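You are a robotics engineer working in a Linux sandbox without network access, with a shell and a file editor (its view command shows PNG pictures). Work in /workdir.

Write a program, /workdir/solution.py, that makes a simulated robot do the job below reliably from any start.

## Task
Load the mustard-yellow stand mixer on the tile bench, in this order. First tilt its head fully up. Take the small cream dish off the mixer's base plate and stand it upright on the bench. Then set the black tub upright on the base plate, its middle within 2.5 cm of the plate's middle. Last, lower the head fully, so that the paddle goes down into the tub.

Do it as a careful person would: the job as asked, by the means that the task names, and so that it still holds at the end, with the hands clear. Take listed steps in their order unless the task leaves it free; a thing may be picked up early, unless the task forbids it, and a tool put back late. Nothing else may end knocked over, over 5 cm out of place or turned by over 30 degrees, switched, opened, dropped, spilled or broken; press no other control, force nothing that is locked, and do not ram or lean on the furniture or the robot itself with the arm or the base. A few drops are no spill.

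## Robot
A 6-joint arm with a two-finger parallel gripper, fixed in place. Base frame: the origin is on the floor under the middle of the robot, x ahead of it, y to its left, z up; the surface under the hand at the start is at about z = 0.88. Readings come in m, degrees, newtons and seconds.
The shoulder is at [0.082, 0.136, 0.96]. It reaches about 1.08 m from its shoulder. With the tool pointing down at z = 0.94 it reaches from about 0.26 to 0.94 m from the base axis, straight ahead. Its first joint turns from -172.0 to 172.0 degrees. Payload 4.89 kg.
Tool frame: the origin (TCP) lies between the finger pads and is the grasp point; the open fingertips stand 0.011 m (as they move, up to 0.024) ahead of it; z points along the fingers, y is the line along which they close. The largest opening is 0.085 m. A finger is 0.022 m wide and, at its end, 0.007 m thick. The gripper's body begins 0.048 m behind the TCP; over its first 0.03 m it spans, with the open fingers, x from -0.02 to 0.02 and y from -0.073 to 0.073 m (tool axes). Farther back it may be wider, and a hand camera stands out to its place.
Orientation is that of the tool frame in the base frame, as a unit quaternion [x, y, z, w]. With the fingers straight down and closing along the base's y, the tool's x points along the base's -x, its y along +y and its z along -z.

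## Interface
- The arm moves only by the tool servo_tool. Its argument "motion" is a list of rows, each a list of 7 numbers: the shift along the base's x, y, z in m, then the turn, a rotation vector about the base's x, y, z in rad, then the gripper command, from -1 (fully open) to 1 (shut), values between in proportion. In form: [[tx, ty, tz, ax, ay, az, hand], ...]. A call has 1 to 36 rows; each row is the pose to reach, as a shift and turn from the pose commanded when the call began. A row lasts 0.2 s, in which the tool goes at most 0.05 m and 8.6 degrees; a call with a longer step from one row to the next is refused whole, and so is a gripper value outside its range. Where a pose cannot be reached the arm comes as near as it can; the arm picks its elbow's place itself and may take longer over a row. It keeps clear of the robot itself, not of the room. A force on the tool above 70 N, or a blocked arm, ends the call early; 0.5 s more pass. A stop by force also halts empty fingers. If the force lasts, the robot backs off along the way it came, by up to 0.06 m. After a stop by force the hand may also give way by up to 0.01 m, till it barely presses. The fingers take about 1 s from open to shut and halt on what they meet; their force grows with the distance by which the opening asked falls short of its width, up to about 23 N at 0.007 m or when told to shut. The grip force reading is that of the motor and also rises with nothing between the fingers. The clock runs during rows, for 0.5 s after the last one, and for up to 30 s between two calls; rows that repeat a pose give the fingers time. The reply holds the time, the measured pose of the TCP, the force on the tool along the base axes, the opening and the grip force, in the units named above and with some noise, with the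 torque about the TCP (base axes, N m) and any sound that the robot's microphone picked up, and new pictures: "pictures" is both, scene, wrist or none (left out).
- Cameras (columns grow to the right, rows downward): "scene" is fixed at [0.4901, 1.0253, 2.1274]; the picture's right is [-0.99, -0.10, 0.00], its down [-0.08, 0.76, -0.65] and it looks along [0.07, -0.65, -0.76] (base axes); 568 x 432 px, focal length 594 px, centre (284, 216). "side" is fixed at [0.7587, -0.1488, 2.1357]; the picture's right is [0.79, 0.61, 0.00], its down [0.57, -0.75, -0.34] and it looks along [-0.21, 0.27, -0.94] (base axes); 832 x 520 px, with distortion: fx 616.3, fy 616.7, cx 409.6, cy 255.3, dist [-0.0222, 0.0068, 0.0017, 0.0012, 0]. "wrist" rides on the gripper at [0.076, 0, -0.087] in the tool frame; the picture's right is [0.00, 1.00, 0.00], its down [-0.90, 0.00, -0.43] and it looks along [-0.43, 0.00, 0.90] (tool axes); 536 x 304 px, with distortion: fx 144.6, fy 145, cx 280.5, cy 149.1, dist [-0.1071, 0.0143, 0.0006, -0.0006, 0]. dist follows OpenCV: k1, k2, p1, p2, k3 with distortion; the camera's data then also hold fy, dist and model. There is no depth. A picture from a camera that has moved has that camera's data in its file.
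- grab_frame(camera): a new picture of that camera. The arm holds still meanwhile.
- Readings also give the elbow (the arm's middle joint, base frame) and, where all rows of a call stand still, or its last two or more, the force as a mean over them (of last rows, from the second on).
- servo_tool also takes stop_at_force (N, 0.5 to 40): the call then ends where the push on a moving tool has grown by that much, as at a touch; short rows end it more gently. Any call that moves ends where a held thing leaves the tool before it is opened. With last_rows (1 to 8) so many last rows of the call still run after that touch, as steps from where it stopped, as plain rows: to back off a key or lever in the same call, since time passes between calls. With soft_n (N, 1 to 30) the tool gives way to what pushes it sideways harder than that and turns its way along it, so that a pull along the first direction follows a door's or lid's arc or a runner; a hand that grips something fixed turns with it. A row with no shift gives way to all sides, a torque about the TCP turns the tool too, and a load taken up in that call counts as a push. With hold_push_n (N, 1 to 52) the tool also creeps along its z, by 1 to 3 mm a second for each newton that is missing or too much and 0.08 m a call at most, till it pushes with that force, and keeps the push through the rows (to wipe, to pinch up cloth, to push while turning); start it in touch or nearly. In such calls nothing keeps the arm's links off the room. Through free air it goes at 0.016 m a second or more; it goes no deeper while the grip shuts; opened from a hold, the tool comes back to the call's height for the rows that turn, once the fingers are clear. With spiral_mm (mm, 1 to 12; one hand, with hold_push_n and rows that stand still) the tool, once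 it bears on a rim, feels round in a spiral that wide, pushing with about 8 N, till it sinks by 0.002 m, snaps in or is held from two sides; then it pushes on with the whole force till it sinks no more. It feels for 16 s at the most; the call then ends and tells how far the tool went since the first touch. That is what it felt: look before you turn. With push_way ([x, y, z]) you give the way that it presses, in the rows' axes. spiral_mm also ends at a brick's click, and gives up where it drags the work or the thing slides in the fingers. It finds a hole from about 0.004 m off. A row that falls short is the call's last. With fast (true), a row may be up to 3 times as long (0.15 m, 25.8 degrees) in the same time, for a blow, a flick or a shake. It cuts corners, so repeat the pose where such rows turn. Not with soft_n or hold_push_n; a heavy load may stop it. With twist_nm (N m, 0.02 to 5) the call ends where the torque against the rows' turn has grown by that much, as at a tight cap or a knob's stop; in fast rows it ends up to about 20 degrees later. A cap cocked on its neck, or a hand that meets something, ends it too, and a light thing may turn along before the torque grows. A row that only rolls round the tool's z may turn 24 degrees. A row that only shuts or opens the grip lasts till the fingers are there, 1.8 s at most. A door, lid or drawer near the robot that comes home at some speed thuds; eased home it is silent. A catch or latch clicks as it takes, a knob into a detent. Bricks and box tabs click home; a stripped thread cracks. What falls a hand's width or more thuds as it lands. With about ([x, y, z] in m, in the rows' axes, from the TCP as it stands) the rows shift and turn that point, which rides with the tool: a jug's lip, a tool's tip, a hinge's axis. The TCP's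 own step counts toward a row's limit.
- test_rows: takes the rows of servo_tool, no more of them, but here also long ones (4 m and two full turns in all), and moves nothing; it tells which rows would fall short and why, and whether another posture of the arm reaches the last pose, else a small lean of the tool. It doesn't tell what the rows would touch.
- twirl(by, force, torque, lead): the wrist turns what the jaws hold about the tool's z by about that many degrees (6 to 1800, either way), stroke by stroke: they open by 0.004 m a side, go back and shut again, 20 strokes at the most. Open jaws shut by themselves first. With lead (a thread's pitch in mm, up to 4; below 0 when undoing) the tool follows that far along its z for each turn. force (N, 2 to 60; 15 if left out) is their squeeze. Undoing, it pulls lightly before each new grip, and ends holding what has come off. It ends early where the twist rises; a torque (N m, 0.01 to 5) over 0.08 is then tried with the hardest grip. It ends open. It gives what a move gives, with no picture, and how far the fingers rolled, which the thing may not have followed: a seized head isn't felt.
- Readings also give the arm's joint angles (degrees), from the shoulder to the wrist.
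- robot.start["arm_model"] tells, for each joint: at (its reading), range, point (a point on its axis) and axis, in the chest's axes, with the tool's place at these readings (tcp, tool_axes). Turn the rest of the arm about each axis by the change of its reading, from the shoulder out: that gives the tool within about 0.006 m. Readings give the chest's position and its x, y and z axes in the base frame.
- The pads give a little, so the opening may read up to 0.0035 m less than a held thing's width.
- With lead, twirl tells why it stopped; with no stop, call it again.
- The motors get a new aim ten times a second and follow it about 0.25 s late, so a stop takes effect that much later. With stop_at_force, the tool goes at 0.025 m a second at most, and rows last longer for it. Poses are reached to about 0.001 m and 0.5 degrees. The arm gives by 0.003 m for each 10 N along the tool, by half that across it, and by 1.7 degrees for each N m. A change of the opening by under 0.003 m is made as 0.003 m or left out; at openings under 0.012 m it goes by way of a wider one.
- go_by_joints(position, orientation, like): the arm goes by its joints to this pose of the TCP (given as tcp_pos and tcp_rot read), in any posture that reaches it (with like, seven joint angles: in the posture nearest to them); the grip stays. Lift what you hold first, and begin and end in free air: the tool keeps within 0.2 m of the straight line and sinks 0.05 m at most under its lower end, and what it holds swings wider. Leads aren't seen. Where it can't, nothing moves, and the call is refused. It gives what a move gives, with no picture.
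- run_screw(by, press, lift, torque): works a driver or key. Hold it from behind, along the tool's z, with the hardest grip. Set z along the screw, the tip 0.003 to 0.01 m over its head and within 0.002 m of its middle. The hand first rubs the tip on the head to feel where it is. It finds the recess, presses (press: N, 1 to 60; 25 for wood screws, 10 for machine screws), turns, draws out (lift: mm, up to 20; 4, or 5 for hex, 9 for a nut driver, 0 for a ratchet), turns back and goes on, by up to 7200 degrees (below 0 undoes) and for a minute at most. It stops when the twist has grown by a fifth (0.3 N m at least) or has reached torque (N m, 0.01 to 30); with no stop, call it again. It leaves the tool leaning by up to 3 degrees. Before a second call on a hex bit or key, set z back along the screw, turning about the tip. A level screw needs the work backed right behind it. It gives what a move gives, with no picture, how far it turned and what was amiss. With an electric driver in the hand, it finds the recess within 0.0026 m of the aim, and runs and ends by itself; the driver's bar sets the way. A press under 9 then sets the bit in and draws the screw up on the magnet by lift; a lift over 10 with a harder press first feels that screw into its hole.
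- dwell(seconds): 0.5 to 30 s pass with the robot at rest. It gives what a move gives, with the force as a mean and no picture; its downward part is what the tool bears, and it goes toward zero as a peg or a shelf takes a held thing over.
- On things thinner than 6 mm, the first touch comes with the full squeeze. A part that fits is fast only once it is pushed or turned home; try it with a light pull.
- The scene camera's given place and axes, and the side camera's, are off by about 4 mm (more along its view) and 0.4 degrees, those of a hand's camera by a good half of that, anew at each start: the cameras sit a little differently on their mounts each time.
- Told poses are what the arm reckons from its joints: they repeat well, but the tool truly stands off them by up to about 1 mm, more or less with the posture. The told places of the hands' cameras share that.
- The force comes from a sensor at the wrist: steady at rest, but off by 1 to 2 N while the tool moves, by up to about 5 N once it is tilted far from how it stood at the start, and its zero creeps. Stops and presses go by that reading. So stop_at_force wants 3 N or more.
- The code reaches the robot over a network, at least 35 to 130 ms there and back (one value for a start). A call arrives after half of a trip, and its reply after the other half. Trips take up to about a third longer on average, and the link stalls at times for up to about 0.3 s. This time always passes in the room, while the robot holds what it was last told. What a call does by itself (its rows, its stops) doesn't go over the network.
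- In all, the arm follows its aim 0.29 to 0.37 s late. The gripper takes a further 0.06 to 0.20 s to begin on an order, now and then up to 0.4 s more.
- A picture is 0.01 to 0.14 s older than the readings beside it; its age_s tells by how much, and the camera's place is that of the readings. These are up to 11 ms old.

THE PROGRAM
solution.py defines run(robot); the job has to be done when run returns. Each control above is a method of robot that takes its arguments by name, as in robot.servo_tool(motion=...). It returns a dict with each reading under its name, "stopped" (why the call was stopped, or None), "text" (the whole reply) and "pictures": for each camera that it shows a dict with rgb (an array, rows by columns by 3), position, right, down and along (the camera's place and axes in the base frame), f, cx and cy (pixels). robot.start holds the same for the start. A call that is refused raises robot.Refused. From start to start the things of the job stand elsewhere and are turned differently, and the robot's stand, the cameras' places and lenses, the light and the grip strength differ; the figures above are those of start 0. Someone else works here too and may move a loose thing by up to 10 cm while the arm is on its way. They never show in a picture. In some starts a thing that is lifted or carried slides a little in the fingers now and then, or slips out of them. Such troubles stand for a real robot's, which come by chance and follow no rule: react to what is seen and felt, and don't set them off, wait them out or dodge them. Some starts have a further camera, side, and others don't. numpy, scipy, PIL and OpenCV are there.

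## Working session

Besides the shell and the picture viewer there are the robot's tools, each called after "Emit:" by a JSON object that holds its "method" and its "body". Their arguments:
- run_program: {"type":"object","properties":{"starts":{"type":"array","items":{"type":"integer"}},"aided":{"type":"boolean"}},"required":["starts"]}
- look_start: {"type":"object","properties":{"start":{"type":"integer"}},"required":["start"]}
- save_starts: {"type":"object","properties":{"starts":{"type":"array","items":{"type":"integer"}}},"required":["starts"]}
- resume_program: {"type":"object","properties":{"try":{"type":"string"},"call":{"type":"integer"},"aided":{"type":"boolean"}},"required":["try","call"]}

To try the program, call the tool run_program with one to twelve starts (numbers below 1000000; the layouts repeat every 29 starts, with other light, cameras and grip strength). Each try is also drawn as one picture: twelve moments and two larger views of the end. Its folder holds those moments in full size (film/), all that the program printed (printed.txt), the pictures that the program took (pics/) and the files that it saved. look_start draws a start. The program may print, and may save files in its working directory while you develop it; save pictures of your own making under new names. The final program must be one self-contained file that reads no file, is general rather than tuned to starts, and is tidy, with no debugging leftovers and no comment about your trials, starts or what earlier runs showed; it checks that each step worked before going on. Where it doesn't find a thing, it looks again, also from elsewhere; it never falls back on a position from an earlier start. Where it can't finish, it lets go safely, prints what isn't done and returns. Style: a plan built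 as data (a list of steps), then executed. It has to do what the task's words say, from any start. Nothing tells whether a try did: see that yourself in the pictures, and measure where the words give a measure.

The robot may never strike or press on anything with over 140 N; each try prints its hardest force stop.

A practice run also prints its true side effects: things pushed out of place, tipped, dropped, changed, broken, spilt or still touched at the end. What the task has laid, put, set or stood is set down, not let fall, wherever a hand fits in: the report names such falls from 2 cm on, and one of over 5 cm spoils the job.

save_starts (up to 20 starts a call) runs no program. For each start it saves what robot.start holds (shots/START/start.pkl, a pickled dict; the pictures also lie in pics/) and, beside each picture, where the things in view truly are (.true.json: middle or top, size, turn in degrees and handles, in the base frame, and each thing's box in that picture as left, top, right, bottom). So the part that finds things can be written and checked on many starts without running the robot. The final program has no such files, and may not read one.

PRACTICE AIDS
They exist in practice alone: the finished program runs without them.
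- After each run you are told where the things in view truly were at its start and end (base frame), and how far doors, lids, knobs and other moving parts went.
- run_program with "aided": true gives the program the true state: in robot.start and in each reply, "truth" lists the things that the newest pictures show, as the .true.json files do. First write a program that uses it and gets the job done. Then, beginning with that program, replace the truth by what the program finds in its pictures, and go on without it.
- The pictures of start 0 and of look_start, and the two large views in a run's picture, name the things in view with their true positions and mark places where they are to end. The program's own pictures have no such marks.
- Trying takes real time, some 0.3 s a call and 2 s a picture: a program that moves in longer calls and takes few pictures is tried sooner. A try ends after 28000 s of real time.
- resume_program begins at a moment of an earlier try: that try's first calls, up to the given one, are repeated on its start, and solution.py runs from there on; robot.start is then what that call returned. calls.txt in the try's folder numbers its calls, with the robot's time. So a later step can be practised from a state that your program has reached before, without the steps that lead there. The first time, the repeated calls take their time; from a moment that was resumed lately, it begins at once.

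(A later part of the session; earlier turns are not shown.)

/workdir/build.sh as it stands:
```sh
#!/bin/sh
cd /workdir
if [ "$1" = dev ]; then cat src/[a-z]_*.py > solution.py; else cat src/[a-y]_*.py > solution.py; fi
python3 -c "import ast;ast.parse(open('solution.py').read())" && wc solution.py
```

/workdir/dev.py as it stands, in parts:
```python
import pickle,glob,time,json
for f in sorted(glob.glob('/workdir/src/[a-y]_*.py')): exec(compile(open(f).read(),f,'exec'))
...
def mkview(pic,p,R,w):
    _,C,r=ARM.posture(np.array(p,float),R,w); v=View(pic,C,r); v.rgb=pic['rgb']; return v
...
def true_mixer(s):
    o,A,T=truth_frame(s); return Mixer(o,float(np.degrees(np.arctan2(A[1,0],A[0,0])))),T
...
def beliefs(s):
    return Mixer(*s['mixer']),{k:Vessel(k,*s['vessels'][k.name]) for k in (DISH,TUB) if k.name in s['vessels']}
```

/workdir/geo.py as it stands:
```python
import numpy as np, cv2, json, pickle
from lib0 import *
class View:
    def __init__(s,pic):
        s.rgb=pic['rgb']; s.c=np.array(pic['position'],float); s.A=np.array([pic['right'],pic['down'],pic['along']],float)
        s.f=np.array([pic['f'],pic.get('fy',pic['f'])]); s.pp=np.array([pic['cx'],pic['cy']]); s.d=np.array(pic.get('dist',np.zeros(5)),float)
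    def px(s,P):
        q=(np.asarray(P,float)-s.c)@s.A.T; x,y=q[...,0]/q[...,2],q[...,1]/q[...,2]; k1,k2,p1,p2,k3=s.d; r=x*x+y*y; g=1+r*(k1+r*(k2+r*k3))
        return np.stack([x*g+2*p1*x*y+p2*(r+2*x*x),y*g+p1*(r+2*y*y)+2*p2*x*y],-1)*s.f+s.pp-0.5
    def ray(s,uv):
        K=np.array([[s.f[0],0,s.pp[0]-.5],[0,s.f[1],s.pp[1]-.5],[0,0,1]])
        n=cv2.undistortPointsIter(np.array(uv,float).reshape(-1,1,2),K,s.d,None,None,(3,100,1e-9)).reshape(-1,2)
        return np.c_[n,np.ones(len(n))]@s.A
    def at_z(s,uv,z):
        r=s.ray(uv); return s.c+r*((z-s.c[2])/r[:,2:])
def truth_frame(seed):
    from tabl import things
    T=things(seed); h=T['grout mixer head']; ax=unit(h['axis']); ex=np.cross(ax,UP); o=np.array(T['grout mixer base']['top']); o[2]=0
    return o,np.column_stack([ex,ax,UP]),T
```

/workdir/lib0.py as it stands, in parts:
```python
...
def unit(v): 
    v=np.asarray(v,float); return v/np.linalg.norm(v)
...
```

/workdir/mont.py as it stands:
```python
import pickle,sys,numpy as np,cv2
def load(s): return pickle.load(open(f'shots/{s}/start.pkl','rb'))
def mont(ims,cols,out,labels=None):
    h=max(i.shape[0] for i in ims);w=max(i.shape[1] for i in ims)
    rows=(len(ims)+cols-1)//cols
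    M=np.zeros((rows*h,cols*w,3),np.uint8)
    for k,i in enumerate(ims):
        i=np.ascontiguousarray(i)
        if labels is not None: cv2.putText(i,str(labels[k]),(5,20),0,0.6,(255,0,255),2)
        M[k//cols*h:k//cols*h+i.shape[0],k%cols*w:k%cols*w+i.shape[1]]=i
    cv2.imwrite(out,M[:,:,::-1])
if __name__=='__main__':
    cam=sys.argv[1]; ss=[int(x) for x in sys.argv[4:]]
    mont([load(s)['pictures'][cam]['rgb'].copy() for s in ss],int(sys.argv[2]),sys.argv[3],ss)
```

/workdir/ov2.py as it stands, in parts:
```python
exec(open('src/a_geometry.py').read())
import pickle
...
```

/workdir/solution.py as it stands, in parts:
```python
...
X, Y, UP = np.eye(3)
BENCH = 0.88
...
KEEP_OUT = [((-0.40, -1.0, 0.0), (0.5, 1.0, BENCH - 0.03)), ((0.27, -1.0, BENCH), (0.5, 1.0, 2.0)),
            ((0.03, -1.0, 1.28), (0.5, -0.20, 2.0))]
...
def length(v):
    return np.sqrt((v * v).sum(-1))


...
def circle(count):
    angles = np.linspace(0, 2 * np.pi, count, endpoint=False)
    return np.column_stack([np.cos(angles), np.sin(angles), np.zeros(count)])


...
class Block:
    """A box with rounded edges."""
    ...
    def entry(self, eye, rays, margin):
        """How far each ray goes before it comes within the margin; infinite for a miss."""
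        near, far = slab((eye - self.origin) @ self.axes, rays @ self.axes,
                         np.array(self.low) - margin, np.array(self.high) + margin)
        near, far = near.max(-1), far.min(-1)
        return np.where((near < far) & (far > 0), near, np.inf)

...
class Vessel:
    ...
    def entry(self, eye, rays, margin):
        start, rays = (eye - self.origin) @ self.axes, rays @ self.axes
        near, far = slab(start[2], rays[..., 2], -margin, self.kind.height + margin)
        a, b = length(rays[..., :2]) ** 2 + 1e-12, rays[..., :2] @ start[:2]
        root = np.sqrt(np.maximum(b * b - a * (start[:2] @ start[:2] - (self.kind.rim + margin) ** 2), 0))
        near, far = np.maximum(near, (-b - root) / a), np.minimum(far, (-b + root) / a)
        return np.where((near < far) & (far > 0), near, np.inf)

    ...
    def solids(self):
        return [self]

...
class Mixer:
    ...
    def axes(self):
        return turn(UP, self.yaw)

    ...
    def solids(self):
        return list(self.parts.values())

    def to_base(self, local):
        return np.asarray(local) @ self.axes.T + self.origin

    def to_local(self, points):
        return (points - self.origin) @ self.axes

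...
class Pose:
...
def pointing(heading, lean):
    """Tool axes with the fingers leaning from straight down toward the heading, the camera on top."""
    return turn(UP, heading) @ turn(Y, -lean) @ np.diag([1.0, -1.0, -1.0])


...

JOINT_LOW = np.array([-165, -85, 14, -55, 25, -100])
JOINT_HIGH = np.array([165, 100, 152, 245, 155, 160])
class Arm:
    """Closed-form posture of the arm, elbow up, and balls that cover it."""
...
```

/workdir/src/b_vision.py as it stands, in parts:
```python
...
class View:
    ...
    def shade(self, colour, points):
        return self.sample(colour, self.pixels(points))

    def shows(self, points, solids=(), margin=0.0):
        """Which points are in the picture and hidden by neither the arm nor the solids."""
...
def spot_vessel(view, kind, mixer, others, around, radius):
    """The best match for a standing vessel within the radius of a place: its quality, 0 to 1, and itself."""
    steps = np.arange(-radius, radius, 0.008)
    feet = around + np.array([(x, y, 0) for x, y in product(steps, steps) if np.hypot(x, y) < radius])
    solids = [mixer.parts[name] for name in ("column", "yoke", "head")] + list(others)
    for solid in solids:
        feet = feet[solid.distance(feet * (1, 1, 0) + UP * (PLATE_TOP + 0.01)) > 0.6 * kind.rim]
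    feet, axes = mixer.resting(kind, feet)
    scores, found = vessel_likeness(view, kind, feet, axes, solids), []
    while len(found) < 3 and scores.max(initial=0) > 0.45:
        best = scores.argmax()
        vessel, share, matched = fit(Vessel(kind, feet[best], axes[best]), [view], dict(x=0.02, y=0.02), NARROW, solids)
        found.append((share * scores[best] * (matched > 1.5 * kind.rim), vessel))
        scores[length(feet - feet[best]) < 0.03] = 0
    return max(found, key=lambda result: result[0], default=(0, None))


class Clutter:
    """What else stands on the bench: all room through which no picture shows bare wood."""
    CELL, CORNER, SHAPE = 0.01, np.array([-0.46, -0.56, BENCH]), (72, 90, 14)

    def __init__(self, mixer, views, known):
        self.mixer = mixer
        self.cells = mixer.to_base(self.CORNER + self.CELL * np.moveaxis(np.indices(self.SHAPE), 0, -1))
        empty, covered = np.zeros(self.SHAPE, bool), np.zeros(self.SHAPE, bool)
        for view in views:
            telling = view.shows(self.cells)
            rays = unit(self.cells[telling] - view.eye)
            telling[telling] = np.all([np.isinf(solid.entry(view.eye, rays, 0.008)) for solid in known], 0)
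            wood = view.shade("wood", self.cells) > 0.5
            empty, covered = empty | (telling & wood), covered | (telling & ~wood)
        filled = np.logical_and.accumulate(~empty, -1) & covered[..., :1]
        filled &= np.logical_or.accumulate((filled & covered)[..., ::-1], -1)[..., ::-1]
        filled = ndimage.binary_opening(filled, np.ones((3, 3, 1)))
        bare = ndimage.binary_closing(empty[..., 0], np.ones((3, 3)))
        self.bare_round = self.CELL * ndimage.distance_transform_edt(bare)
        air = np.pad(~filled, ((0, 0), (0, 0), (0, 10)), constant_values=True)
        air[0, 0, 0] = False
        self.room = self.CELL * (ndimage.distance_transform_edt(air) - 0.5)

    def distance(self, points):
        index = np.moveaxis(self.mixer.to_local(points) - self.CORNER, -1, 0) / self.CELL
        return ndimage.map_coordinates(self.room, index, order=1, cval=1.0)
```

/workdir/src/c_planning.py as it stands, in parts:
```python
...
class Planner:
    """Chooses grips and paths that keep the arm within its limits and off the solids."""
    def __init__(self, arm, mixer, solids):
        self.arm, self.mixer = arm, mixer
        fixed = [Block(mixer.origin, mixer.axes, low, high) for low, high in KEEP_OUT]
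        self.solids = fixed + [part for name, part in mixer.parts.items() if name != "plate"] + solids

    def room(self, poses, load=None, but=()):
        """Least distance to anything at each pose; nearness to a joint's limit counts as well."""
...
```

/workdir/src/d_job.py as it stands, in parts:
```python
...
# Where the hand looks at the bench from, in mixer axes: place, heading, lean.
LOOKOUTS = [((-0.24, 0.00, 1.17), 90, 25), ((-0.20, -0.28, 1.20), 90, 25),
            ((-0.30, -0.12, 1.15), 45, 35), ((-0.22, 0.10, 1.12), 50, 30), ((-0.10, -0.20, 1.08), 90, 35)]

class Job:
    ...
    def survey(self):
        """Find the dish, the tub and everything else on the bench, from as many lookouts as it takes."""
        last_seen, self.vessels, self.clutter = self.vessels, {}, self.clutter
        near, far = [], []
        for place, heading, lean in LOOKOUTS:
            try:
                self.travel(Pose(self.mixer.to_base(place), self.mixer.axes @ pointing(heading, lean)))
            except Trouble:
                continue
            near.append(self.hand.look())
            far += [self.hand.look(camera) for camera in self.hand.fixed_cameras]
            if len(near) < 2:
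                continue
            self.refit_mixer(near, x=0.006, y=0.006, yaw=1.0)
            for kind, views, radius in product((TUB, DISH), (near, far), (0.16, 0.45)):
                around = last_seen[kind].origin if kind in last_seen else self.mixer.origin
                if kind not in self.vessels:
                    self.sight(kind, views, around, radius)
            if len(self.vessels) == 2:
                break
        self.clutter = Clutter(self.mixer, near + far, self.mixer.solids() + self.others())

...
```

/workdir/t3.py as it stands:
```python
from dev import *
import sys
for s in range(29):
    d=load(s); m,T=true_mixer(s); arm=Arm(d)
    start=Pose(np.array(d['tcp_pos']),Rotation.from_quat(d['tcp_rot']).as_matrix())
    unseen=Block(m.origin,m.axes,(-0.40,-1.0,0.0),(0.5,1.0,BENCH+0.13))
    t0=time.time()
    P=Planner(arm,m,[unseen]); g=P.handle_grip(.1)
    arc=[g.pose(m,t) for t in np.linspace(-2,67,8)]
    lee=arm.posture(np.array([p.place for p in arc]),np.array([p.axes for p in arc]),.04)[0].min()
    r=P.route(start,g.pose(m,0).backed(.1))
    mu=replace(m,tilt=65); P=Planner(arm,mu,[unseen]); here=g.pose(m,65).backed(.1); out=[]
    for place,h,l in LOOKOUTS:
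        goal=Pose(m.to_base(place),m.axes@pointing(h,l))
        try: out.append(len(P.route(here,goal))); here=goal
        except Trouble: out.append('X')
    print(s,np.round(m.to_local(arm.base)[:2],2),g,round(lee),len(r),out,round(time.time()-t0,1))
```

View /workdir/v/a.png

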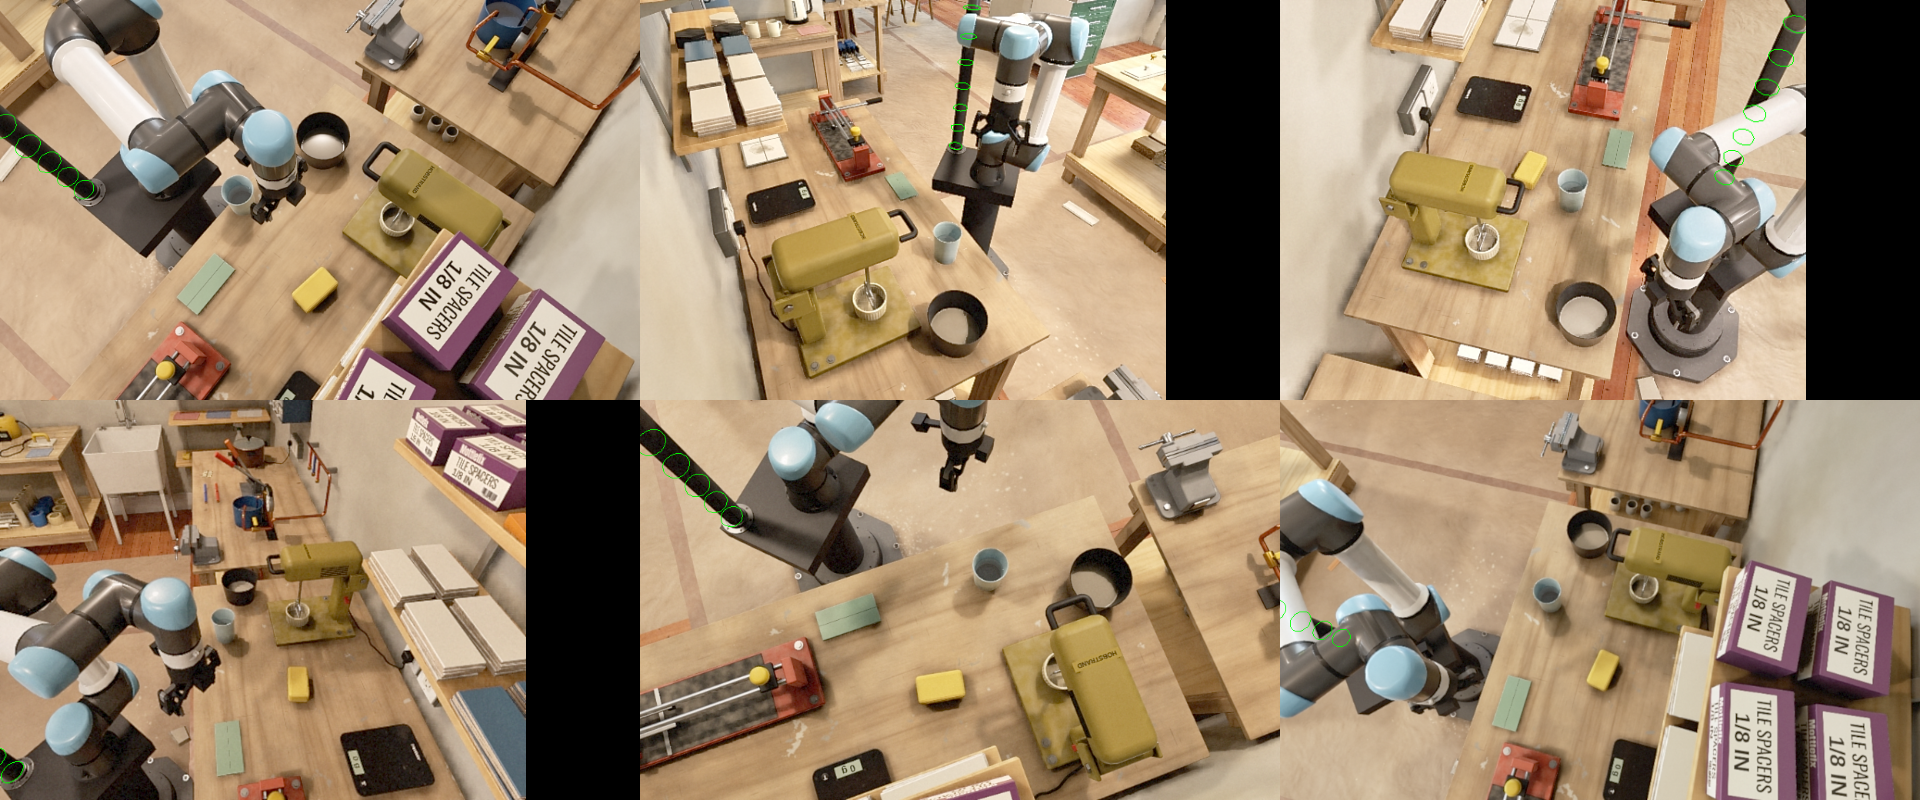

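```bash
cd /workdir && python3 - <<'EOF'
p='src/a_geometry.py'; s=open(p).read()
s=s.replace('''JOINT_LOW = ''','''CAMERA_POLE = Block(np.zeros(3), np.eye(3), (-0.14, -0.21, 0.0), (-0.08, -0.15, 2.5), 0.03)
JOINT_LOW = ''')
open(p,'w').write(s)
p='src/c_planning.py'; s=open(p).read()
s=s.replace("fixed = [Block(mixer.origin, mixer.axes, low, high) for low, high in KEEP_OUT]","fixed = [CAMERA_POLE] + [Block(mixer.origin, mixer.axes, low, high) for low, high in KEEP_OUT]")
open(p,'w').write(s)
p='src/b_vision.py'; s=open(p).read()
i=s.index('class Clutter')
s=s[:i]+'''class Clutter:
    """What else stands on the bench: room that hides the wood from two places and shows it from none."""
    CELL, CORNER, SHAPE = 0.01, np.array([-0.46, -0.56, BENCH]), (72, 90, 14)

    def __init__(self, mixer, views, known):
        self.mixer = mixer
        self.cells = mixer.to_base(self.CORNER + self.CELL * np.moveaxis(np.indices(self.SHAPE), 0, -1))
        empty, covered = np.zeros(self.SHAPE, bool), {}
        for view in views:
            telling = view.shows(self.cells)
            rays = unit(self.cells[telling] - view.eye)
            telling[telling] = np.all([np.isinf(solid.entry(view.eye, rays, 0.008)) for solid in known], 0)
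            wood = view.shade("wood", self.cells) > 0.5
            empty |= telling & wood
            covered[tuple(view.eye)] = telling & ~wood | covered.get(tuple(view.eye), False)
        filled = ndimage.binary_opening(~empty & (sum(covered.values()) >= 2), np.ones((3, 3, 1)))
        filled = ndimage.binary_dilation(np.logical_or.accumulate(filled[..., ::-1], -1)[..., ::-1])
        bare = ndimage.binary_closing(empty[..., 0], np.ones((3, 3))) & ~filled[..., 0]
        self.bare_round = self.CELL * ndimage.distance_transform_edt(bare)
        air = np.pad(~filled, ((0, 0), (0, 0), (0, 10)), constant_values=True)
        air[0, 0, 0] = False
        self.room = self.CELL * (ndimage.distance_transform_edt(air) - 0.5)

    def distance(self, points):
        index = np.moveaxis(self.mixer.to_local(points) - self.CORNER, -1, 0) / self.CELL
        return ndimage.map_coordinates(self.room, index, order=1, cval=1.0)
'''
open(p,'w').write(s)
EOF
cat > t6.py <<'EOF'
from dev import *
import sys
ims=[];lab=[]
for run in sys.argv[1:]:
    S=pickle.load(open(f'runs/{run}/shots.pkl','rb'))
    sc=[i for i,s in enumerate(S) if s['cam']=='scene']
    if len(sc)<2: continue
    a=sc[0]-1; b=sc[1]+1
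    while S[b]['cam']!='wrist': b+=1
    V=[mkview(s['pic'],s['p'],s['R'],s['w']) for s in S[a:b] if s['cam']!='side' or 'SIDE' in os.environ]
    m,ves=beliefs(S[b]); t0=time.time()
    C=Clutter(m,V,m.solids()+list(ves.values())); dt=time.time()-t0
    H=(C.room<0).sum(-1); im=np.dstack([H*18,(H>0)*60+(C.bare_round>0.07)*120,(C.bare_round==0)*150]).clip(0,255).astype(np.uint8)
    k=4; im=cv2.resize(im,None,fx=k,fy=k,interpolation=cv2.INTER_NEAREST)
    px=lambda p:tuple((((m.to_local(np.array(p))-C.CORNER)[1::-1]/C.CELL+.5)*k).astype(int).tolist())
    T={t['name']:t for s in S[a:b] for t in s['truth'] or []}
    for n,r in [('water measuring cup',.042),('grout tub',.072),('ramekin',.044),('grout sponge',.03)]:
        if n in T: cv2.circle(im,px(T[n]['centre']),int(r*100*k),(255,255,255),1)
    if 'water measuring cup' in T:
        c=np.array(T['water measuring cup']['centre']); P=c+circle(16)*.042+UP*.055
        print(run,round(dt,2),'cup rim outside the map by',np.round(C.distance(P).max()*1000),np.round(C.distance(P-UP*.06).max()*1000))
    ims.append(im); lab.append(run[9:])
mont(ims,4,'v/a.png',lab)
EOF
sed -i 's/^import pickle,glob,time,json/import pickle,glob,time,json,os/' dev.py; python3 t6.py 006_start0 $(ls runs | grep ^007); python3 t3.py | sed -n '17p;25p;9p;15p'
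```

```text
006_start0 1.53 cup rim outside the map by 5.0 5.0
007_start12 1.23 cup rim outside the map by -1.0 -1.0
007_start18 1.27 cup rim outside the map by -1.0 -1.0
007_start20 1.34 cup rim outside the map by 0.0 0.0
007_start4 1.44 cup rim outside the map by -1.0 -1.0
007_start8 1.17 cup rim outside the map by -2.0 -2.0
8 [-0.69 -0.48] HandleGrip(low_pitch=20, high_pitch=10, yaw=10) 8 1 [1, 1, 'X', 'X', 1] 0.3
14 [-0.59 -0.43] HandleGrip(low_pitch=20, high_pitch=35, yaw=0) 15 1 [1, 1, 'X', 'X', 1] 0.3
16 [-0.71 -0.37] HandleGrip(low_pitch=20, high_pitch=20, yaw=0) 11 2 [1, 1, 'X', 'X', 1] 0.4
24 [-0.71 -0.37] HandleGrip(low_pitch=20, high_pitch=20, yaw=0) 11 2 [1, 1, 1, 'X', 1] 0.4
```

View /workdir/v/a.png

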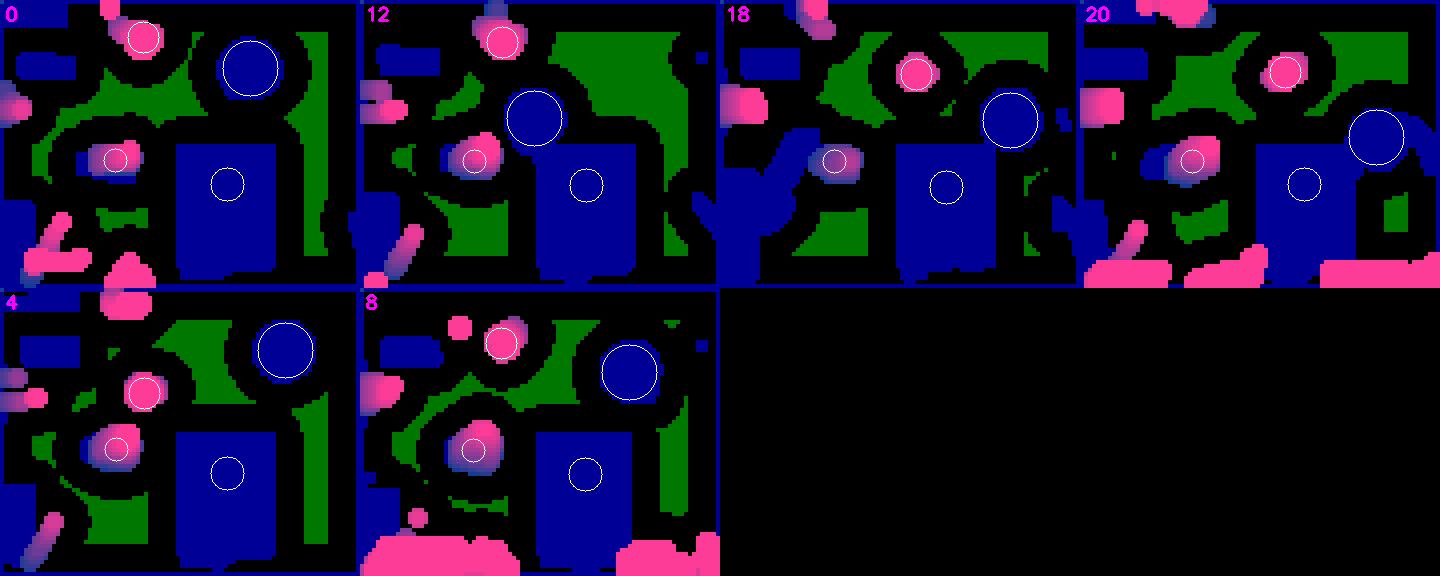

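```bash
cd /workdir && python3 - <<'EOF'
p='src/b_vision.py'; s=open(p).read()
s=s.replace("steps = np.arange(-radius, radius, 0.008)","steps = np.arange(-radius, radius, np.clip(0.025 * length(around - view.eye), radius / 45, 0.008))")
open(p,'w').write(s)
EOF
cat > t7.py <<'EOF'
from dev import *
C=[((-0.24,0,1.17),90,25),((-0.20,-0.28,1.20),90,25),((-0.24,-0.24,1.12),30,40),((-0.22,-0.2,1.12),40,45),((-0.06,-0.22,1.12),130,35),((-0.10,-0.15,1.10),150,25),((-0.08,-0.20,1.10),120,40),((-0.22,0.06,1.12),70,20),((-0.2,-0.42,1.12),90,45),((-0.15,-0.42,1.14),90,35)]
for c in C:
    out=[]
    for s in range(29):
        d=load(s); m,T=true_mixer(s); m=replace(m,tilt=65)
        P=Planner(Arm(d),m,[Block(m.origin,m.axes,(-0.40,-1.0,0.0),(0.5,1.0,BENCH+0.13))])
        out.append(int(1000*P.room([Pose(m.to_base(c[0]),m.axes@pointing(c[1],c[2]))])[0]))
    print(c,sorted(out)[:8],np.median(out))
EOF
python3 t7.py
```

```text
((-0.24, 0, 1.17), 90, 25) [99, 99, 99, 99, 99, 99, 99, 99] 99.0
((-0.2, -0.28, 1.2), 90, 25) [91, 102, 102, 102, 102, 112, 112, 112] 124.0
((-0.24, -0.24, 1.12), 30, 40) [-1, 22, 22, 29, 45, 61, 61, 61] 80.0
((-0.22, -0.2, 1.12), 40, 45) [27, 50, 50, 57, 68, 76, 76, 76] 88.0
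((-0.06, -0.22, 1.12), 130, 35) [-61, -61, -61, -61, -61, -61, -61, -61] -61.0
((-0.1, -0.15, 1.1), 150, 25) [-20, -20, -20, -20, -20, -20, -20, -20] -20.0
((-0.08, -0.2, 1.1), 120, 40) [-28, -28, -28, -28, -28, -28, -28, -28] -28.0
((-0.22, 0.06, 1.12), 70, 20) [62, 70, 86, 86, 86, 86, 86, 86] 86.0
((-0.2, -0.42, 1.12), 90, 45) [31, 64, 64, 64, 64, 65, 65, 65] 76.0
((-0.15, -0.42, 1.14), 90, 35) [46, 71, 71, 71, 71, 80, 80, 80] 90.0
```

```bash
cd /workdir && python3 - <<'EOF'
p='src/d_job.py'; s=open(p).read()
s=s.replace('''LOOKOUTS = [((-0.24, 0.00, 1.17), 90, 25), ((-0.20, -0.28, 1.20), 90, 25),
            ((-0.30, -0.12, 1.15), 45, 35), ((-0.22, 0.10, 1.12), 50, 30), ((-0.10, -0.20, 1.08), 90, 35)]''',
'''LOOKOUTS = [((-0.24, 0.00, 1.17), 90, 25), ((-0.15, -0.42, 1.14), 90, 35), ((-0.20, -0.20, 1.16), 90, 25),
            ((-0.22, -0.20, 1.12), 40, 45), ((-0.22, 0.06, 1.12), 70, 20), ((-0.10, -0.18, 1.08), 90, 35)]''')
s=s.replace("if len(near) < 2:","if len(near) < 3:")
open(p,'w').write(s)
EOF
./build.sh dev; cat > summ.py <<'EOF'
import sys,re,glob,os
for d in sorted(glob.glob('runs/'+sys.argv[1]+'*'),key=lambda d:int(d.split('start')[-1])):
    L=open(d+'/log.txt').read().split('\n')
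    print(d[5:],'|',' / '.join(l.strip()[6:-5] for l in L if l.startswith('  carry')))
    print('    mix',[re.sub(r"np.float64|[()']",'',l.split('ERR')[1])[2:] for l in L if l.startswith('  mixer') and 'ERR' in l])
    print('    q',' '.join(l.split()[1][0]+l.split()[3] for l in L if l.startswith('  spot') and l.split()[2] in('0.13','0.15')))
    for l in L:
        if l and not l.startswith(' ') and 'is loaded' not in l or 'left the tool' in l or 'sound' in l or 'heard' in l: print('    !',l[:170])
EOF
```

```text
 1132  6652 55785 solution.py
```

Emit:
{"method": "run_program", "body": {"starts": [16,18,5,26,43,60], "aided": true}}

```text
start 16: the program ran to its end; ended at 219 s after 112 calls; force stops 0; side effects: none; picture: runs/008_start16/film.png
truly, at the start (base frame, m): grout mixer head middle [0.338, 0.804, 1.175], turned to -0.0 degrees (shut 0.0, open 65.0); ramekin middle [0.297, 0.764, 0.923], turned -135.0 degrees; tile bench top top [0.587, 0.403, 0.88], turned -45.0 degrees; grout tub middle [0.028, 0.747, 0.928], turned -157.0 degrees; grout mixer base top [0.297, 0.764, 0.9], turned -45.0 degrees; scoring carriage middle [0.605, 0.173, 1.011], slid to 0.0 (shut 0.0, open 0.3); marked green tile middle [0.396, 0.24, 0.884], turned -45.0 degrees; sprung stem of the scoring wheel middle [0.605, 0.173, 0.948], slid to -0.0 (shut 0.0, open 0.004)
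truly, at the end (base frame, m): grout mixer head middle [0.338, 0.804, 1.175], turned to -0.0 degrees (shut 0.0, open 65.0); ramekin middle [0.337, 0.44, 0.903], turned -124.0 degrees; tile bench top top [0.587, 0.403, 0.88], turned -45.0 degrees; grout tub middle [0.292, 0.758, 0.948], turned 173.0 degrees; grout mixer base top [0.297, 0.764, 0.9], turned -45.0 degrees; water measuring cup middle [0.12, 0.545, 0.935], turned -135.0 degrees; mixing paddle middle [0.297, 0.764, 1.011], turned to -0.0 degrees (shut 0.0, open 360.0); grout mixer switch middle [0.444, 0.843, 1.024], turned to -0.0 degrees (shut 0.0, open 48.0); grout sponge middle [0.453, 0.523, 0.903]
truly, parts that move: grout mixer head turns from 0 (shut) to 65 (open) degrees: -0 at the start, -0 to 65 on the way, -0 at the end; scoring carriage slides from 0 (shut) to 300 (open) mm: 0 at the start, 0 to 0 on the way, 0 at the end; sprung stem of the scoring wheel slides from 0 (shut) to 4 (open) mm: -0 at the start, -0 to -0 on the way, -0 at the end; mixing paddle turns from 0 (shut) to 360 (open) degrees: -0 at the start, -0 to -0 on the way, -0 at the end; grout mixer switch turns from 0 (shut) to 48 (open) degrees: -0 at the start, -0 to -0 on the way, -0 at the end; kitchen scale tare button slides from 0 (shut) to 2 (open) mm: -0 at the start, -0 to -0 on the way, -0 at the end; vice jaw slides from 0 (shut) to 80 (open) mm: -0 at the start, -0 to -0 on the way, -0 at the end
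Trying to set the tub on the plate: the tub is not where it was
The mixer is loaded.

start 18: the program ran to its end; ended at 209 s after 121 calls; force stops 0; side effects: none; picture: runs/008_start18/film.png
truly, at the start (base frame, m): grout mixer head middle [0.91, -0.232, 1.175], turned to -0.0 degrees (shut 0.0, open 65.0); ramekin middle [0.87, -0.191, 0.923], turned 135.0 degrees; tile bench top top [0.509, -0.481, 0.88], turned -135.0 degrees; grout tub middle [0.862, 0.04, 0.928], turned 39.0 degrees; grout mixer base top [0.87, -0.191, 0.9], turned -135.0 degrees; water measuring cup middle [0.616, -0.049, 0.935], turned 135.0 degrees
truly, at the end (base frame, m): grout mixer head middle [0.91, -0.232, 1.175], turned to -0.0 degrees (shut 0.0, open 65.0); ramekin middle [0.637, -0.182, 0.903], turned 159.0 degrees; tile bench top top [0.509, -0.481, 0.88], turned -135.0 degrees; grout tub middle [0.864, -0.184, 0.948], turned 12.0 degrees; grout mixer base top [0.87, -0.191, 0.9], turned -135.0 degrees; mixing paddle middle [0.87, -0.191, 1.011], turned to -0.0 degrees (shut 0.0, open 360.0); water measuring cup middle [0.616, -0.049, 0.935], turned 135.0 degrees; grout mixer switch middle [0.949, -0.338, 1.024], turned to -0.0 degrees (shut 0.0, open 48.0); grout sponge middle [0.629, -0.347, 0.903]
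truly, parts that move: grout mixer head turns from 0 (shut) to 65 (open) degrees: -0 at the start, -0 to 65 on the way, -0 at the end; mixing paddle turns from 0 (shut) to 360 (open) degrees: -0 at the start, -0 to -0 on the way, -0 at the end; grout mixer switch turns from 0 (shut) to 48 (open) degrees: -0 at the start, -0 to -0 on the way, -0 at the end; scoring carriage slides from 0 (shut) to 300 (open) mm: 0 at the start, 0 to 0 on the way, 0 at the end; kitchen scale tare button slides from 0 (shut) to 2 (open) mm: -0 at the start, -0 to -0 on the way, -0 at the end
Trying to set the tub on the plate: the fingers are not astride the tub's rim
Trying to set the tub on the plate: the fingers are not astride the tub's rim
Trying to set the tub on the plate: the fingers are not astride the tub's rim
The mixer is loaded.

start 5: the program ran to its end; ended at 168 s after 87 calls; force stops 0; side effects: none; picture: runs/008_start5/film.png
truly, at the start (base frame, m): grout mixer head middle [0.734, -0.338, 1.175], turned to -0.0 degrees (shut 0.0, open 65.0); ramekin middle [0.693, -0.297, 0.923], turned 135.0 degrees; tile bench top top [0.332, -0.587, 0.88], turned -135.0 degrees; grout tub middle [0.622, 0.033, 0.928], turned -109.0 degrees; grout mixer base top [0.693, -0.297, 0.9], turned -135.0 degrees; vice jaw middle [0.763, 0.326, 0.95], slid to -0.0 (shut 0.0, open 0.08); vice screw bar middle [0.711, 0.378, 0.926], turned to -0.0 degrees (shut 0.0, open 200.0)
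truly, at the end (base frame, m): grout mixer head middle [0.734, -0.338, 1.175], turned to -0.0 degrees (shut 0.0, open 65.0); ramekin middle [0.502, -0.236, 0.903], turned 178.0 degrees; tile bench top top [0.332, -0.587, 0.88], turned -135.0 degrees; grout tub middle [0.686, -0.295, 0.948], turned -126.0 degrees; grout mixer base top [0.693, -0.297, 0.9], turned -135.0 degrees; mixing paddle middle [0.693, -0.297, 1.011], turned to -0.0 degrees (shut 0.0, open 360.0); water measuring cup middle [0.377, -0.217, 0.935], turned 135.0 degrees; grout sponge middle [0.453, -0.453, 0.903]
truly, parts that move: grout mixer head turns from 0 (shut) to 65 (open) degrees: -0 at the start, -0 to 65 on the way, -0 at the end; vice jaw slides from 0 (shut) to 80 (open) mm: -0 at the start, -0 to -0 on the way, -0 at the end; vice screw bar turns from 0 (shut) to 200 (open) degrees: -0 at the start, -0 to -0 on the way, -0 at the end; mixing paddle turns from 0 (shut) to 360 (open) degrees: -0 at the start, -0 to -0 on the way, -0 at the end; grout mixer switch turns from 0 (shut) to 48 (open) degrees: -0 at the start, -0 to -0 on the way, -0 at the end; scoring carriage slides from 0 (shut) to 300 (open) mm: 0 at the start, 0 to 0 on the way, 0 at the end; kitchen scale tare button slides from 0 (shut) to 2 (open) mm: -0 at the start, -0 to -0 on the way, -0 at the end
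The mixer is loaded.

start 26: the program ran to its end; ended at 168 s after 86 calls; force stops 0; side effects: none; picture: runs/008_start26/film.png
truly, at the start (base frame, m): grout mixer head middle [0.804, -0.338, 1.175], turned to -0.0 degrees (shut 0.0, open 65.0); ramekin middle [0.764, -0.297, 0.923], turned 135.0 degrees; tile bench top top [0.403, -0.587, 0.88], turned -135.0 degrees; grout tub middle [0.636, -0.121, 0.928], turned -148.0 degrees; grout mixer base top [0.764, -0.297, 0.9], turned -135.0 degrees
truly, at the end (base frame, m): grout mixer head middle [0.804, -0.338, 1.175], turned to -0.0 degrees (shut 0.0, open 65.0); ramekin middle [0.674, -0.481, 0.903], turned 125.0 degrees; tile bench top top [0.403, -0.587, 0.88], turned -135.0 degrees; grout tub middle [0.76, -0.292, 0.948], turned -147.0 degrees; grout mixer base top [0.764, -0.297, 0.9], turned -135.0 degrees; mixing paddle middle [0.764, -0.297, 1.011], turned to -0.0 degrees (shut 0.0, open 360.0); water measuring cup middle [0.356, -0.309, 0.935], turned 135.0 degrees; grout mixer switch middle [0.843, -0.444, 1.024], turned to -0.0 degrees (shut 0.0, open 48.0); grout sponge middle [0.523, -0.453, 0.903]
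truly, parts that move: grout mixer head turns from 0 (shut) to 65 (open) degrees: -0 at the start, -0 to 65 on the way, -0 at the end; mixing paddle turns from 0 (shut) to 360 (open) degrees: -0 at the start, -0 to -0 on the way, -0 at the end; grout mixer switch turns from 0 (shut) to 48 (open) degrees: -0 at the start, -0 to -0 on the way, -0 at the end; scoring carriage slides from 0 (shut) to 300 (open) mm: 0 at the start, 0 to 0 on the way, 0 at the end; kitchen scale tare button slides from 0 (shut) to 2 (open) mm: -0 at the start, -0 to -0 on the way, -0 at the end
The mixer is loaded.

start 43: the program ran to its end; ended at 180 s after 94 calls; force stops 0; side effects: none; picture: runs/008_start43/film.png
truly, at the start (base frame, m): grout mixer head middle [0.708, 0.43, 1.175], turned to -0.0 degrees (shut 0.0, open 65.0); ramekin middle [0.65, 0.43, 0.923], turned 180.0 degrees; tile bench top top [0.6, -0.03, 0.88], turned -90.0 degrees; grout tub middle [0.424, 0.512, 0.928], turned 179.0 degrees; grout mixer base top [0.65, 0.43, 0.9], turned -90.0 degrees; wall tile middle [0.77, 0.104, 1.364], turned -91.0 degrees; wall tile middle [0.771, 0.104, 1.372], turned -90.0 degrees; wall tile middle [0.769, 0.103, 1.38], turned -89.0 degrees; wall tile middle [0.771, 0.102, 1.388], turned -89.0 degrees; wall tile middle [0.77, 0.102, 1.396], turned -89.0 degrees; grout sponge middle [0.59, 0.15, 0.903]; mixing paddle middle [0.65, 0.43, 1.011], turned to -0.0 degrees (shut 0.0, open 360.0); wall tile middle [0.77, -0.069, 1.364], turned -91.0 degrees; water measuring cup middle [0.288, 0.22, 0.935], turned 180.0 degrees; wall tile middle [0.773, -0.067, 1.372], turned -89.0 degrees; wall tile middle [0.772, -0.069, 1.38], turned -89.0 degrees
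truly, at the end (base frame, m): grout mixer head middle [0.708, 0.43, 1.175], turned to -0.0 degrees (shut 0.0, open 65.0); ramekin middle [0.465, 0.315, 0.903], turned -168.0 degrees; tile bench top top [0.6, -0.03, 0.88], turned -90.0 degrees; grout tub middle [0.645, 0.426, 0.948], turned 145.0 degrees; grout mixer base top [0.65, 0.43, 0.9], turned -90.0 degrees; mixing paddle middle [0.65, 0.43, 1.011], turned to -0.0 degrees (shut 0.0, open 360.0); water measuring cup middle [0.288, 0.22, 0.935], turned 180.0 degrees; grout mixer switch middle [0.81, 0.382, 1.024], turned to -0.0 degrees (shut 0.0, open 48.0); grout sponge middle [0.59, 0.15, 0.903]
truly, parts that move: grout mixer head turns from 0 (shut) to 65 (open) degrees: -0 at the start, -0 to 65 on the way, -0 at the end; mixing paddle turns from 0 (shut) to 360 (open) degrees: -0 at the start, -0 to -0 on the way, -0 at the end; grout mixer switch turns from 0 (shut) to 48 (open) degrees: -0 at the start, -0 to -0 on the way, -0 at the end; scoring carriage slides from 0 (shut) to 300 (open) mm: 0 at the start, 0 to 0 on the way, 0 at the end; kitchen scale tare button slides from 0 (shut) to 2 (open) mm: -0 at the start, -0 to -0 on the way, -0 at the end
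The mixer is loaded.

start 60: the program ran to its end; ended at 157 s after 84 calls; force stops 0; side effects: none; picture: runs/008_start60/film.png
truly, at the start (base frame, m): grout mixer head middle [0.758, 0.38, 1.175], turned to -0.0 degrees (shut 0.0, open 65.0); ramekin middle [0.7, 0.38, 0.923], turned 180.0 degrees; tile bench top top [0.65, -0.08, 0.88], turned -90.0 degrees; grout tub middle [0.481, 0.5, 0.928], turned 84.0 degrees; grout mixer base top [0.7, 0.38, 0.9], turned -90.0 degrees; wall tile middle [0.82, 0.054, 1.364], turned -91.0 degrees; wall tile middle [0.821, 0.054, 1.372], turned -90.0 degrees; wall tile middle [0.819, 0.053, 1.38], turned -89.0 degrees; grout sponge middle [0.64, 0.1, 0.903]; wall tile middle [0.821, 0.052, 1.388], turned -89.0 degrees; wall tile middle [0.82, 0.052, 1.396], turned -89.0 degrees; water measuring cup middle [0.42, 0.338, 0.935], turned 180.0 degrees; mixing paddle middle [0.7, 0.38, 1.011], turned to -0.0 degrees (shut 0.0, open 360.0); marked green tile middle [0.4, -0.06, 0.884], turned -90.0 degrees; wall tile middle [0.82, -0.119, 1.364], turned -91.0 degrees; wall tile middle [0.823, -0.117, 1.372], turned -89.0 degrees
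truly, at the end (base frame, m): grout mixer head middle [0.758, 0.38, 1.175], turned to -0.0 degrees (shut 0.0, open 65.0); ramekin middle [0.521, 0.235, 0.903], turned -166.0 degrees; tile bench top top [0.65, -0.08, 0.88], turned -90.0 degrees; grout tub middle [0.69, 0.38, 0.948], turned 55.0 degrees; grout mixer base top [0.7, 0.38, 0.9], turned -90.0 degrees; water measuring cup middle [0.42, 0.338, 0.935], turned 180.0 degrees; mixing paddle middle [0.7, 0.38, 1.011], turned to -0.0 degrees (shut 0.0, open 360.0); grout mixer switch middle [0.86, 0.332, 1.024], turned to -0.0 degrees (shut 0.0, open 48.0); grout sponge middle [0.64, 0.1, 0.903]
truly, parts that move: grout mixer head turns from 0 (shut) to 65 (open) degrees: -0 at the start, -0 to 65 on the way, -0 at the end; mixing paddle turns from 0 (shut) to 360 (open) degrees: -0 at the start, -0 to -0 on the way, -0 at the end; grout mixer switch turns from 0 (shut) to 48 (open) degrees: -0 at the start, -0 to -0 on the way, -0 at the end; scoring carriage slides from 0 (shut) to 300 (open) mm: 0 at the start, 0 to 0 on the way, 0 at the end; kitchen scale tare button slides from 0 (shut) to 2 (open) mm: -0 at the start, -0 to -0 on the way, -0 at the end
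The mixer is loaded.
```

```bash
cd /workdir && python3 summ.py 008 | cut -c1-330; echo; grep -B9 -A1 "not where" runs/008_start16/log.txt | cut -c1-170; echo; grep -m1 -B12 -A1 "astride" runs/008_start18/log.txt | cut -c1-200
```

```text
008_start5 | 60 34 -1 -> 105 [-180.0, -90.0, 880.0] 0.02 0 / 60 34 -1 -> 45 [-8.0, 0.0, 900.0] 0.02 0
    mix ['[1.3, -0.1], -0.56, -0.08', '[2.2, 0.1], -1.02, -0.51', '[2.4, -4.2], 0.09, 0.0', '[-1.4, -2.8], 0.02, 0.0', '[1.4, -0.2], -0.89, -0.54', '[1.7, 0.0], -0.67, -0.03']
    q d0.87 d0.99 d0.73 d0.76 t0.62 t0.65 t0.59 t0.56 t0.75
008_start16 | 90 34 1 -> 90 [-190.0, -130.0, 880.0] 0.02 0 / 75 34 -1 -> 45 [-8.0, 0.0, 900.0] 0.02 -0.05 / 105 34 1 -> 105 [-200.0, -260.0, 880.0] 0.02 0
    mix ['[0.4, 2.3], -0.41, -0.27', '[3.2, 3.7], -1.0, -0.82', '[0.7, -0.4], 0.07, 0.0', '[-0.5, -0.1], 0.04, 0.0', '[1.2, 0.1], -0.02, 0.0', '[3.2, 4.4], -1.18, -0.94', '[0.2, 2.7], -0.5, -0.3']
    q d0.76 d0.75 d0.77 t0.59 t0.55 t0.53 t0.35 d0.6 d0.63 d0.59 t0.68 t0.72
    ! Trying to set the tub on the plate: the tub is not where it was
008_start18 | 90 34 1 -> 105 [-170.0, -160.0, 880.0] 0.02 0 / 60 34 -1 -> 45 [-8.0, 0.0, 900.0] 0.02 -0.05 / 60 34 -1 -> 45 [-8.0, 0.0, 900.0] 0.02 -0.05 / 60 34 -1 -> 45 [-8.0, 0.0, 900.0] 0.02 -0.05 / 60 34 -1 -> 45 [-8.0, 0.0, 900.0] 0.02 -0.05 / 60 34 -1 -> 45 [-8.0, 0.0, 900.0] 0.02 -0.05 / 60 34 -1 -> 45 [-8.0, 0.0, 900.0]
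    mix ['[-0.0, -1.0], -0.26, -0.33', '[3.5, -0.7], -0.1, -0.53', '[-2.0, -1.1], 0.78, 0.0', '[-1.3, -1.3], 0.36, 0.0', '[-1.2, -1.4], 0.34, 0.0', '[4.1, -1.2], 0.11, -0.72', '[-0.0, -0.8], 0.08, -0.35']
    q d0.65 d0.85 d0.92 t0.87 t0.61 t0.72 t0.86 t0.51 t0.73 t0.74 t0.55 t0.71 t0.77 t0.72 t0.61 t0.59 t0.71 t0.4 t0.61 t0.67
    ! Trying to set the tub on the plate: the fingers are not astride the tub's rim
    ! Trying to set the tub on the plate: the fingers are not astride the tub's rim
    ! Trying to set the tub on the plate: the fingers are not astride the tub's rim
008_start26 | 45 34 -1 -> 45 [60.0, -200.0, 880.0] 0.02 0 / 75 45 -1 -> 75 [60.0, -200.0, 880.0] 0.02 0 / 45 34 -1 -> 45 [-8.0, 0.0, 900.0] 0.02 0
    mix ['[6.0, -3.1], -0.3, 0.08', '[1.9, -4.2], 0.21, 0.26', '[2.3, 0.2], 0.55, 0.0', '[1.8, -2.5], 0.19, 0.0', '[2.1, -4.0], 0.21, 0.31', '[4.4, -3.5], -0.19, 0.24']
    q d0.63 d0.95 d0.64 d0.99 t0.92 t0.93 t0.62 t0.6 t0.71
008_start43 | 90 34 1 -> 90 [-190.0, -120.0, 880.0] 0.02 0 / 75 34 -1 -> 45 [-8.0, 0.0, 900.0] 0.02 0 / 60 45 -1 -> 60 [-8.0, -0.0, 900.0] 0.02 0
    mix ['[3.6, 2.2], -0.21, 0.44', '[0.5, 0.9], -0.04, 0.71', '[5.4, 2.4], 0.36, 0.0', '[4.0, -2.8], 0.16, 0.0', '[4.0, -2.8], 0.16, 0.0', '[0.1, 0.9], 0.14, 0.78', '[3.0, 1.3], -0.37, 0.49']
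    q d0.68 d0.7 d0.84 t0.63 t0.58 t0.54 t0.55 t0.48 t0.56 t0.59 t0.74
008_start60 | 90 34 1 -> 90 [-180.0, -150.0, 880.0] 0.02 0 / 75 34 -1 -> 45 [-8.0, -0.0, 900.0] 0.02 0
    mix ['[4.0, -0.3], -0.38, -0.35', '[2.4, -2.5], 0.03, -0.46', '[0.5, 0.2], 0.53, 0.0', '[-1.1, -1.7], 0.33, 0.0', '[4.9, -3.7], 0.21, -0.91', '[3.8, -1.3], -0.06, -0.25']
    q d0.74 d0.9 d0.82 t0.89 t0.89 t0.43 t0.63 t0.73

   t111.8 n1  p [-137.2, 163.1, 957.5] err 0.9 F [-1.7, -1.1, 0.8] w 0.0079 36.2 q [70, 33, 0, 88, 143, 64, 136] 
   t113.5 n5  p [-142.9, 164.4, 976.9] err 0.1 F [-0.4, -0.2, -5.3] w 0.0064 38.1 q [70, 32, 0, 85, 136, 60, 137] 
   t128.1 n47 7.0 p [39.3, -47.4, 996.9] err 0.1 F [-0.7, -0.5, -4.4] w 0.0064 37.8 q [52, 34, 0, 79, 138, 65, 149] 
   t130.9 n13 6.0 p [39.7, -47.7, 978.3] err 13.3 F [-0.4, -2.5, -1.7] w 0.0064 37.8 q [52, 35, 0, 80, 139, 64, 149] stopped in row 11: the force on the tool changed by a
   t132.5 n1  p [39.6, -47.7, 978.3] err 0.1 F [-0.9, -0.9, 0.0] w 0.04 0.1 q [52, 35, 0, 80, 140, 65, 149] 
   t133.9 n3  p [39.0, -47.5, 1043.5] err 0.6 F [-0.6, -1.0, 0.6] w 0.04 0.0 q [52, 32, 0, 76, 133, 65, 149] 
   look #17 wrist
  mixer True [296.3, 763.2] 45.04 65.0 ('ERR', [-0.5, -0.1], np.float64(0.04), 0.0)
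  spot tub 0.13 0.35 ([-6.7, 3.3, 900.0], 0) ('ERR', [0.1, 3.9, -0.5], 0)
Trying to set the tub on the plate: the tub is not where it was
  route [[-80.0, -130.0, 1080.0], [-240.0, 0.0, 1170.0]] 0.1s

   look #13 wrist
  spot dish 0.13 0.92 ([-173.1, -154.5, 880.0], 0) ('ERR', [-2.3, 0.5, 0.0], 0)
  carry 60 34 -1 -> 45 [-8.0, 0.0, 900.0] 0.02 -0.05 0.2s
  route [[-200.0, -130.0, 1080.0], [-108.2, 128.1, 1022.0]] 0.2s
   t97.3 n15  p [-108.7, 128.5, 1021.7] err 0.7 F [0.0, -0.9, -2.4] w 0.04 0.0 q [-16, 32, 0, 80, 142, 72, 152] 
   look #14 wrist
  spot tub 0.13 0.87 ([-163.5, 161.2, 880.0], 0) ('ERR', [0.8, 0.2, -0.5], 0)
   t101.6 n17 5.0 p [-106.3, 127.5, 957.1] err 0.8 F [0.4, -0.5, -2.1] w 0.04 0.2 q [-16, 36, 0, 84, 150, 72, 152] 
   look #15 wrist
  spot tub 0.13 0.61 ([-153.5, 151.6, 890.2], 9) ('ERR', [4.9, -5.4, 9.1], 0)
   t102.7 n1  p [-106.3, 127.5, 956.7] err 0.9 F [0.3, -0.7, -1.6] w 0.04 0.0 q [-16, 36, 0, 84, 150, 72, 152] 
   t103.9 n3  p [-106.5, 127.6, 1022.0] err 0.4 F [0.5, -1.1, -2.5] w 0.04 0.0 q [-16, 32, 0, 79, 142, 72, 152] 
Trying to set the tub on the plate: the fingers are not astride the tub's rim
  carry 60 34 -1 -> 45 [-8.0, 0.0, 900.0] 0.02 -0.05 0.2s
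```

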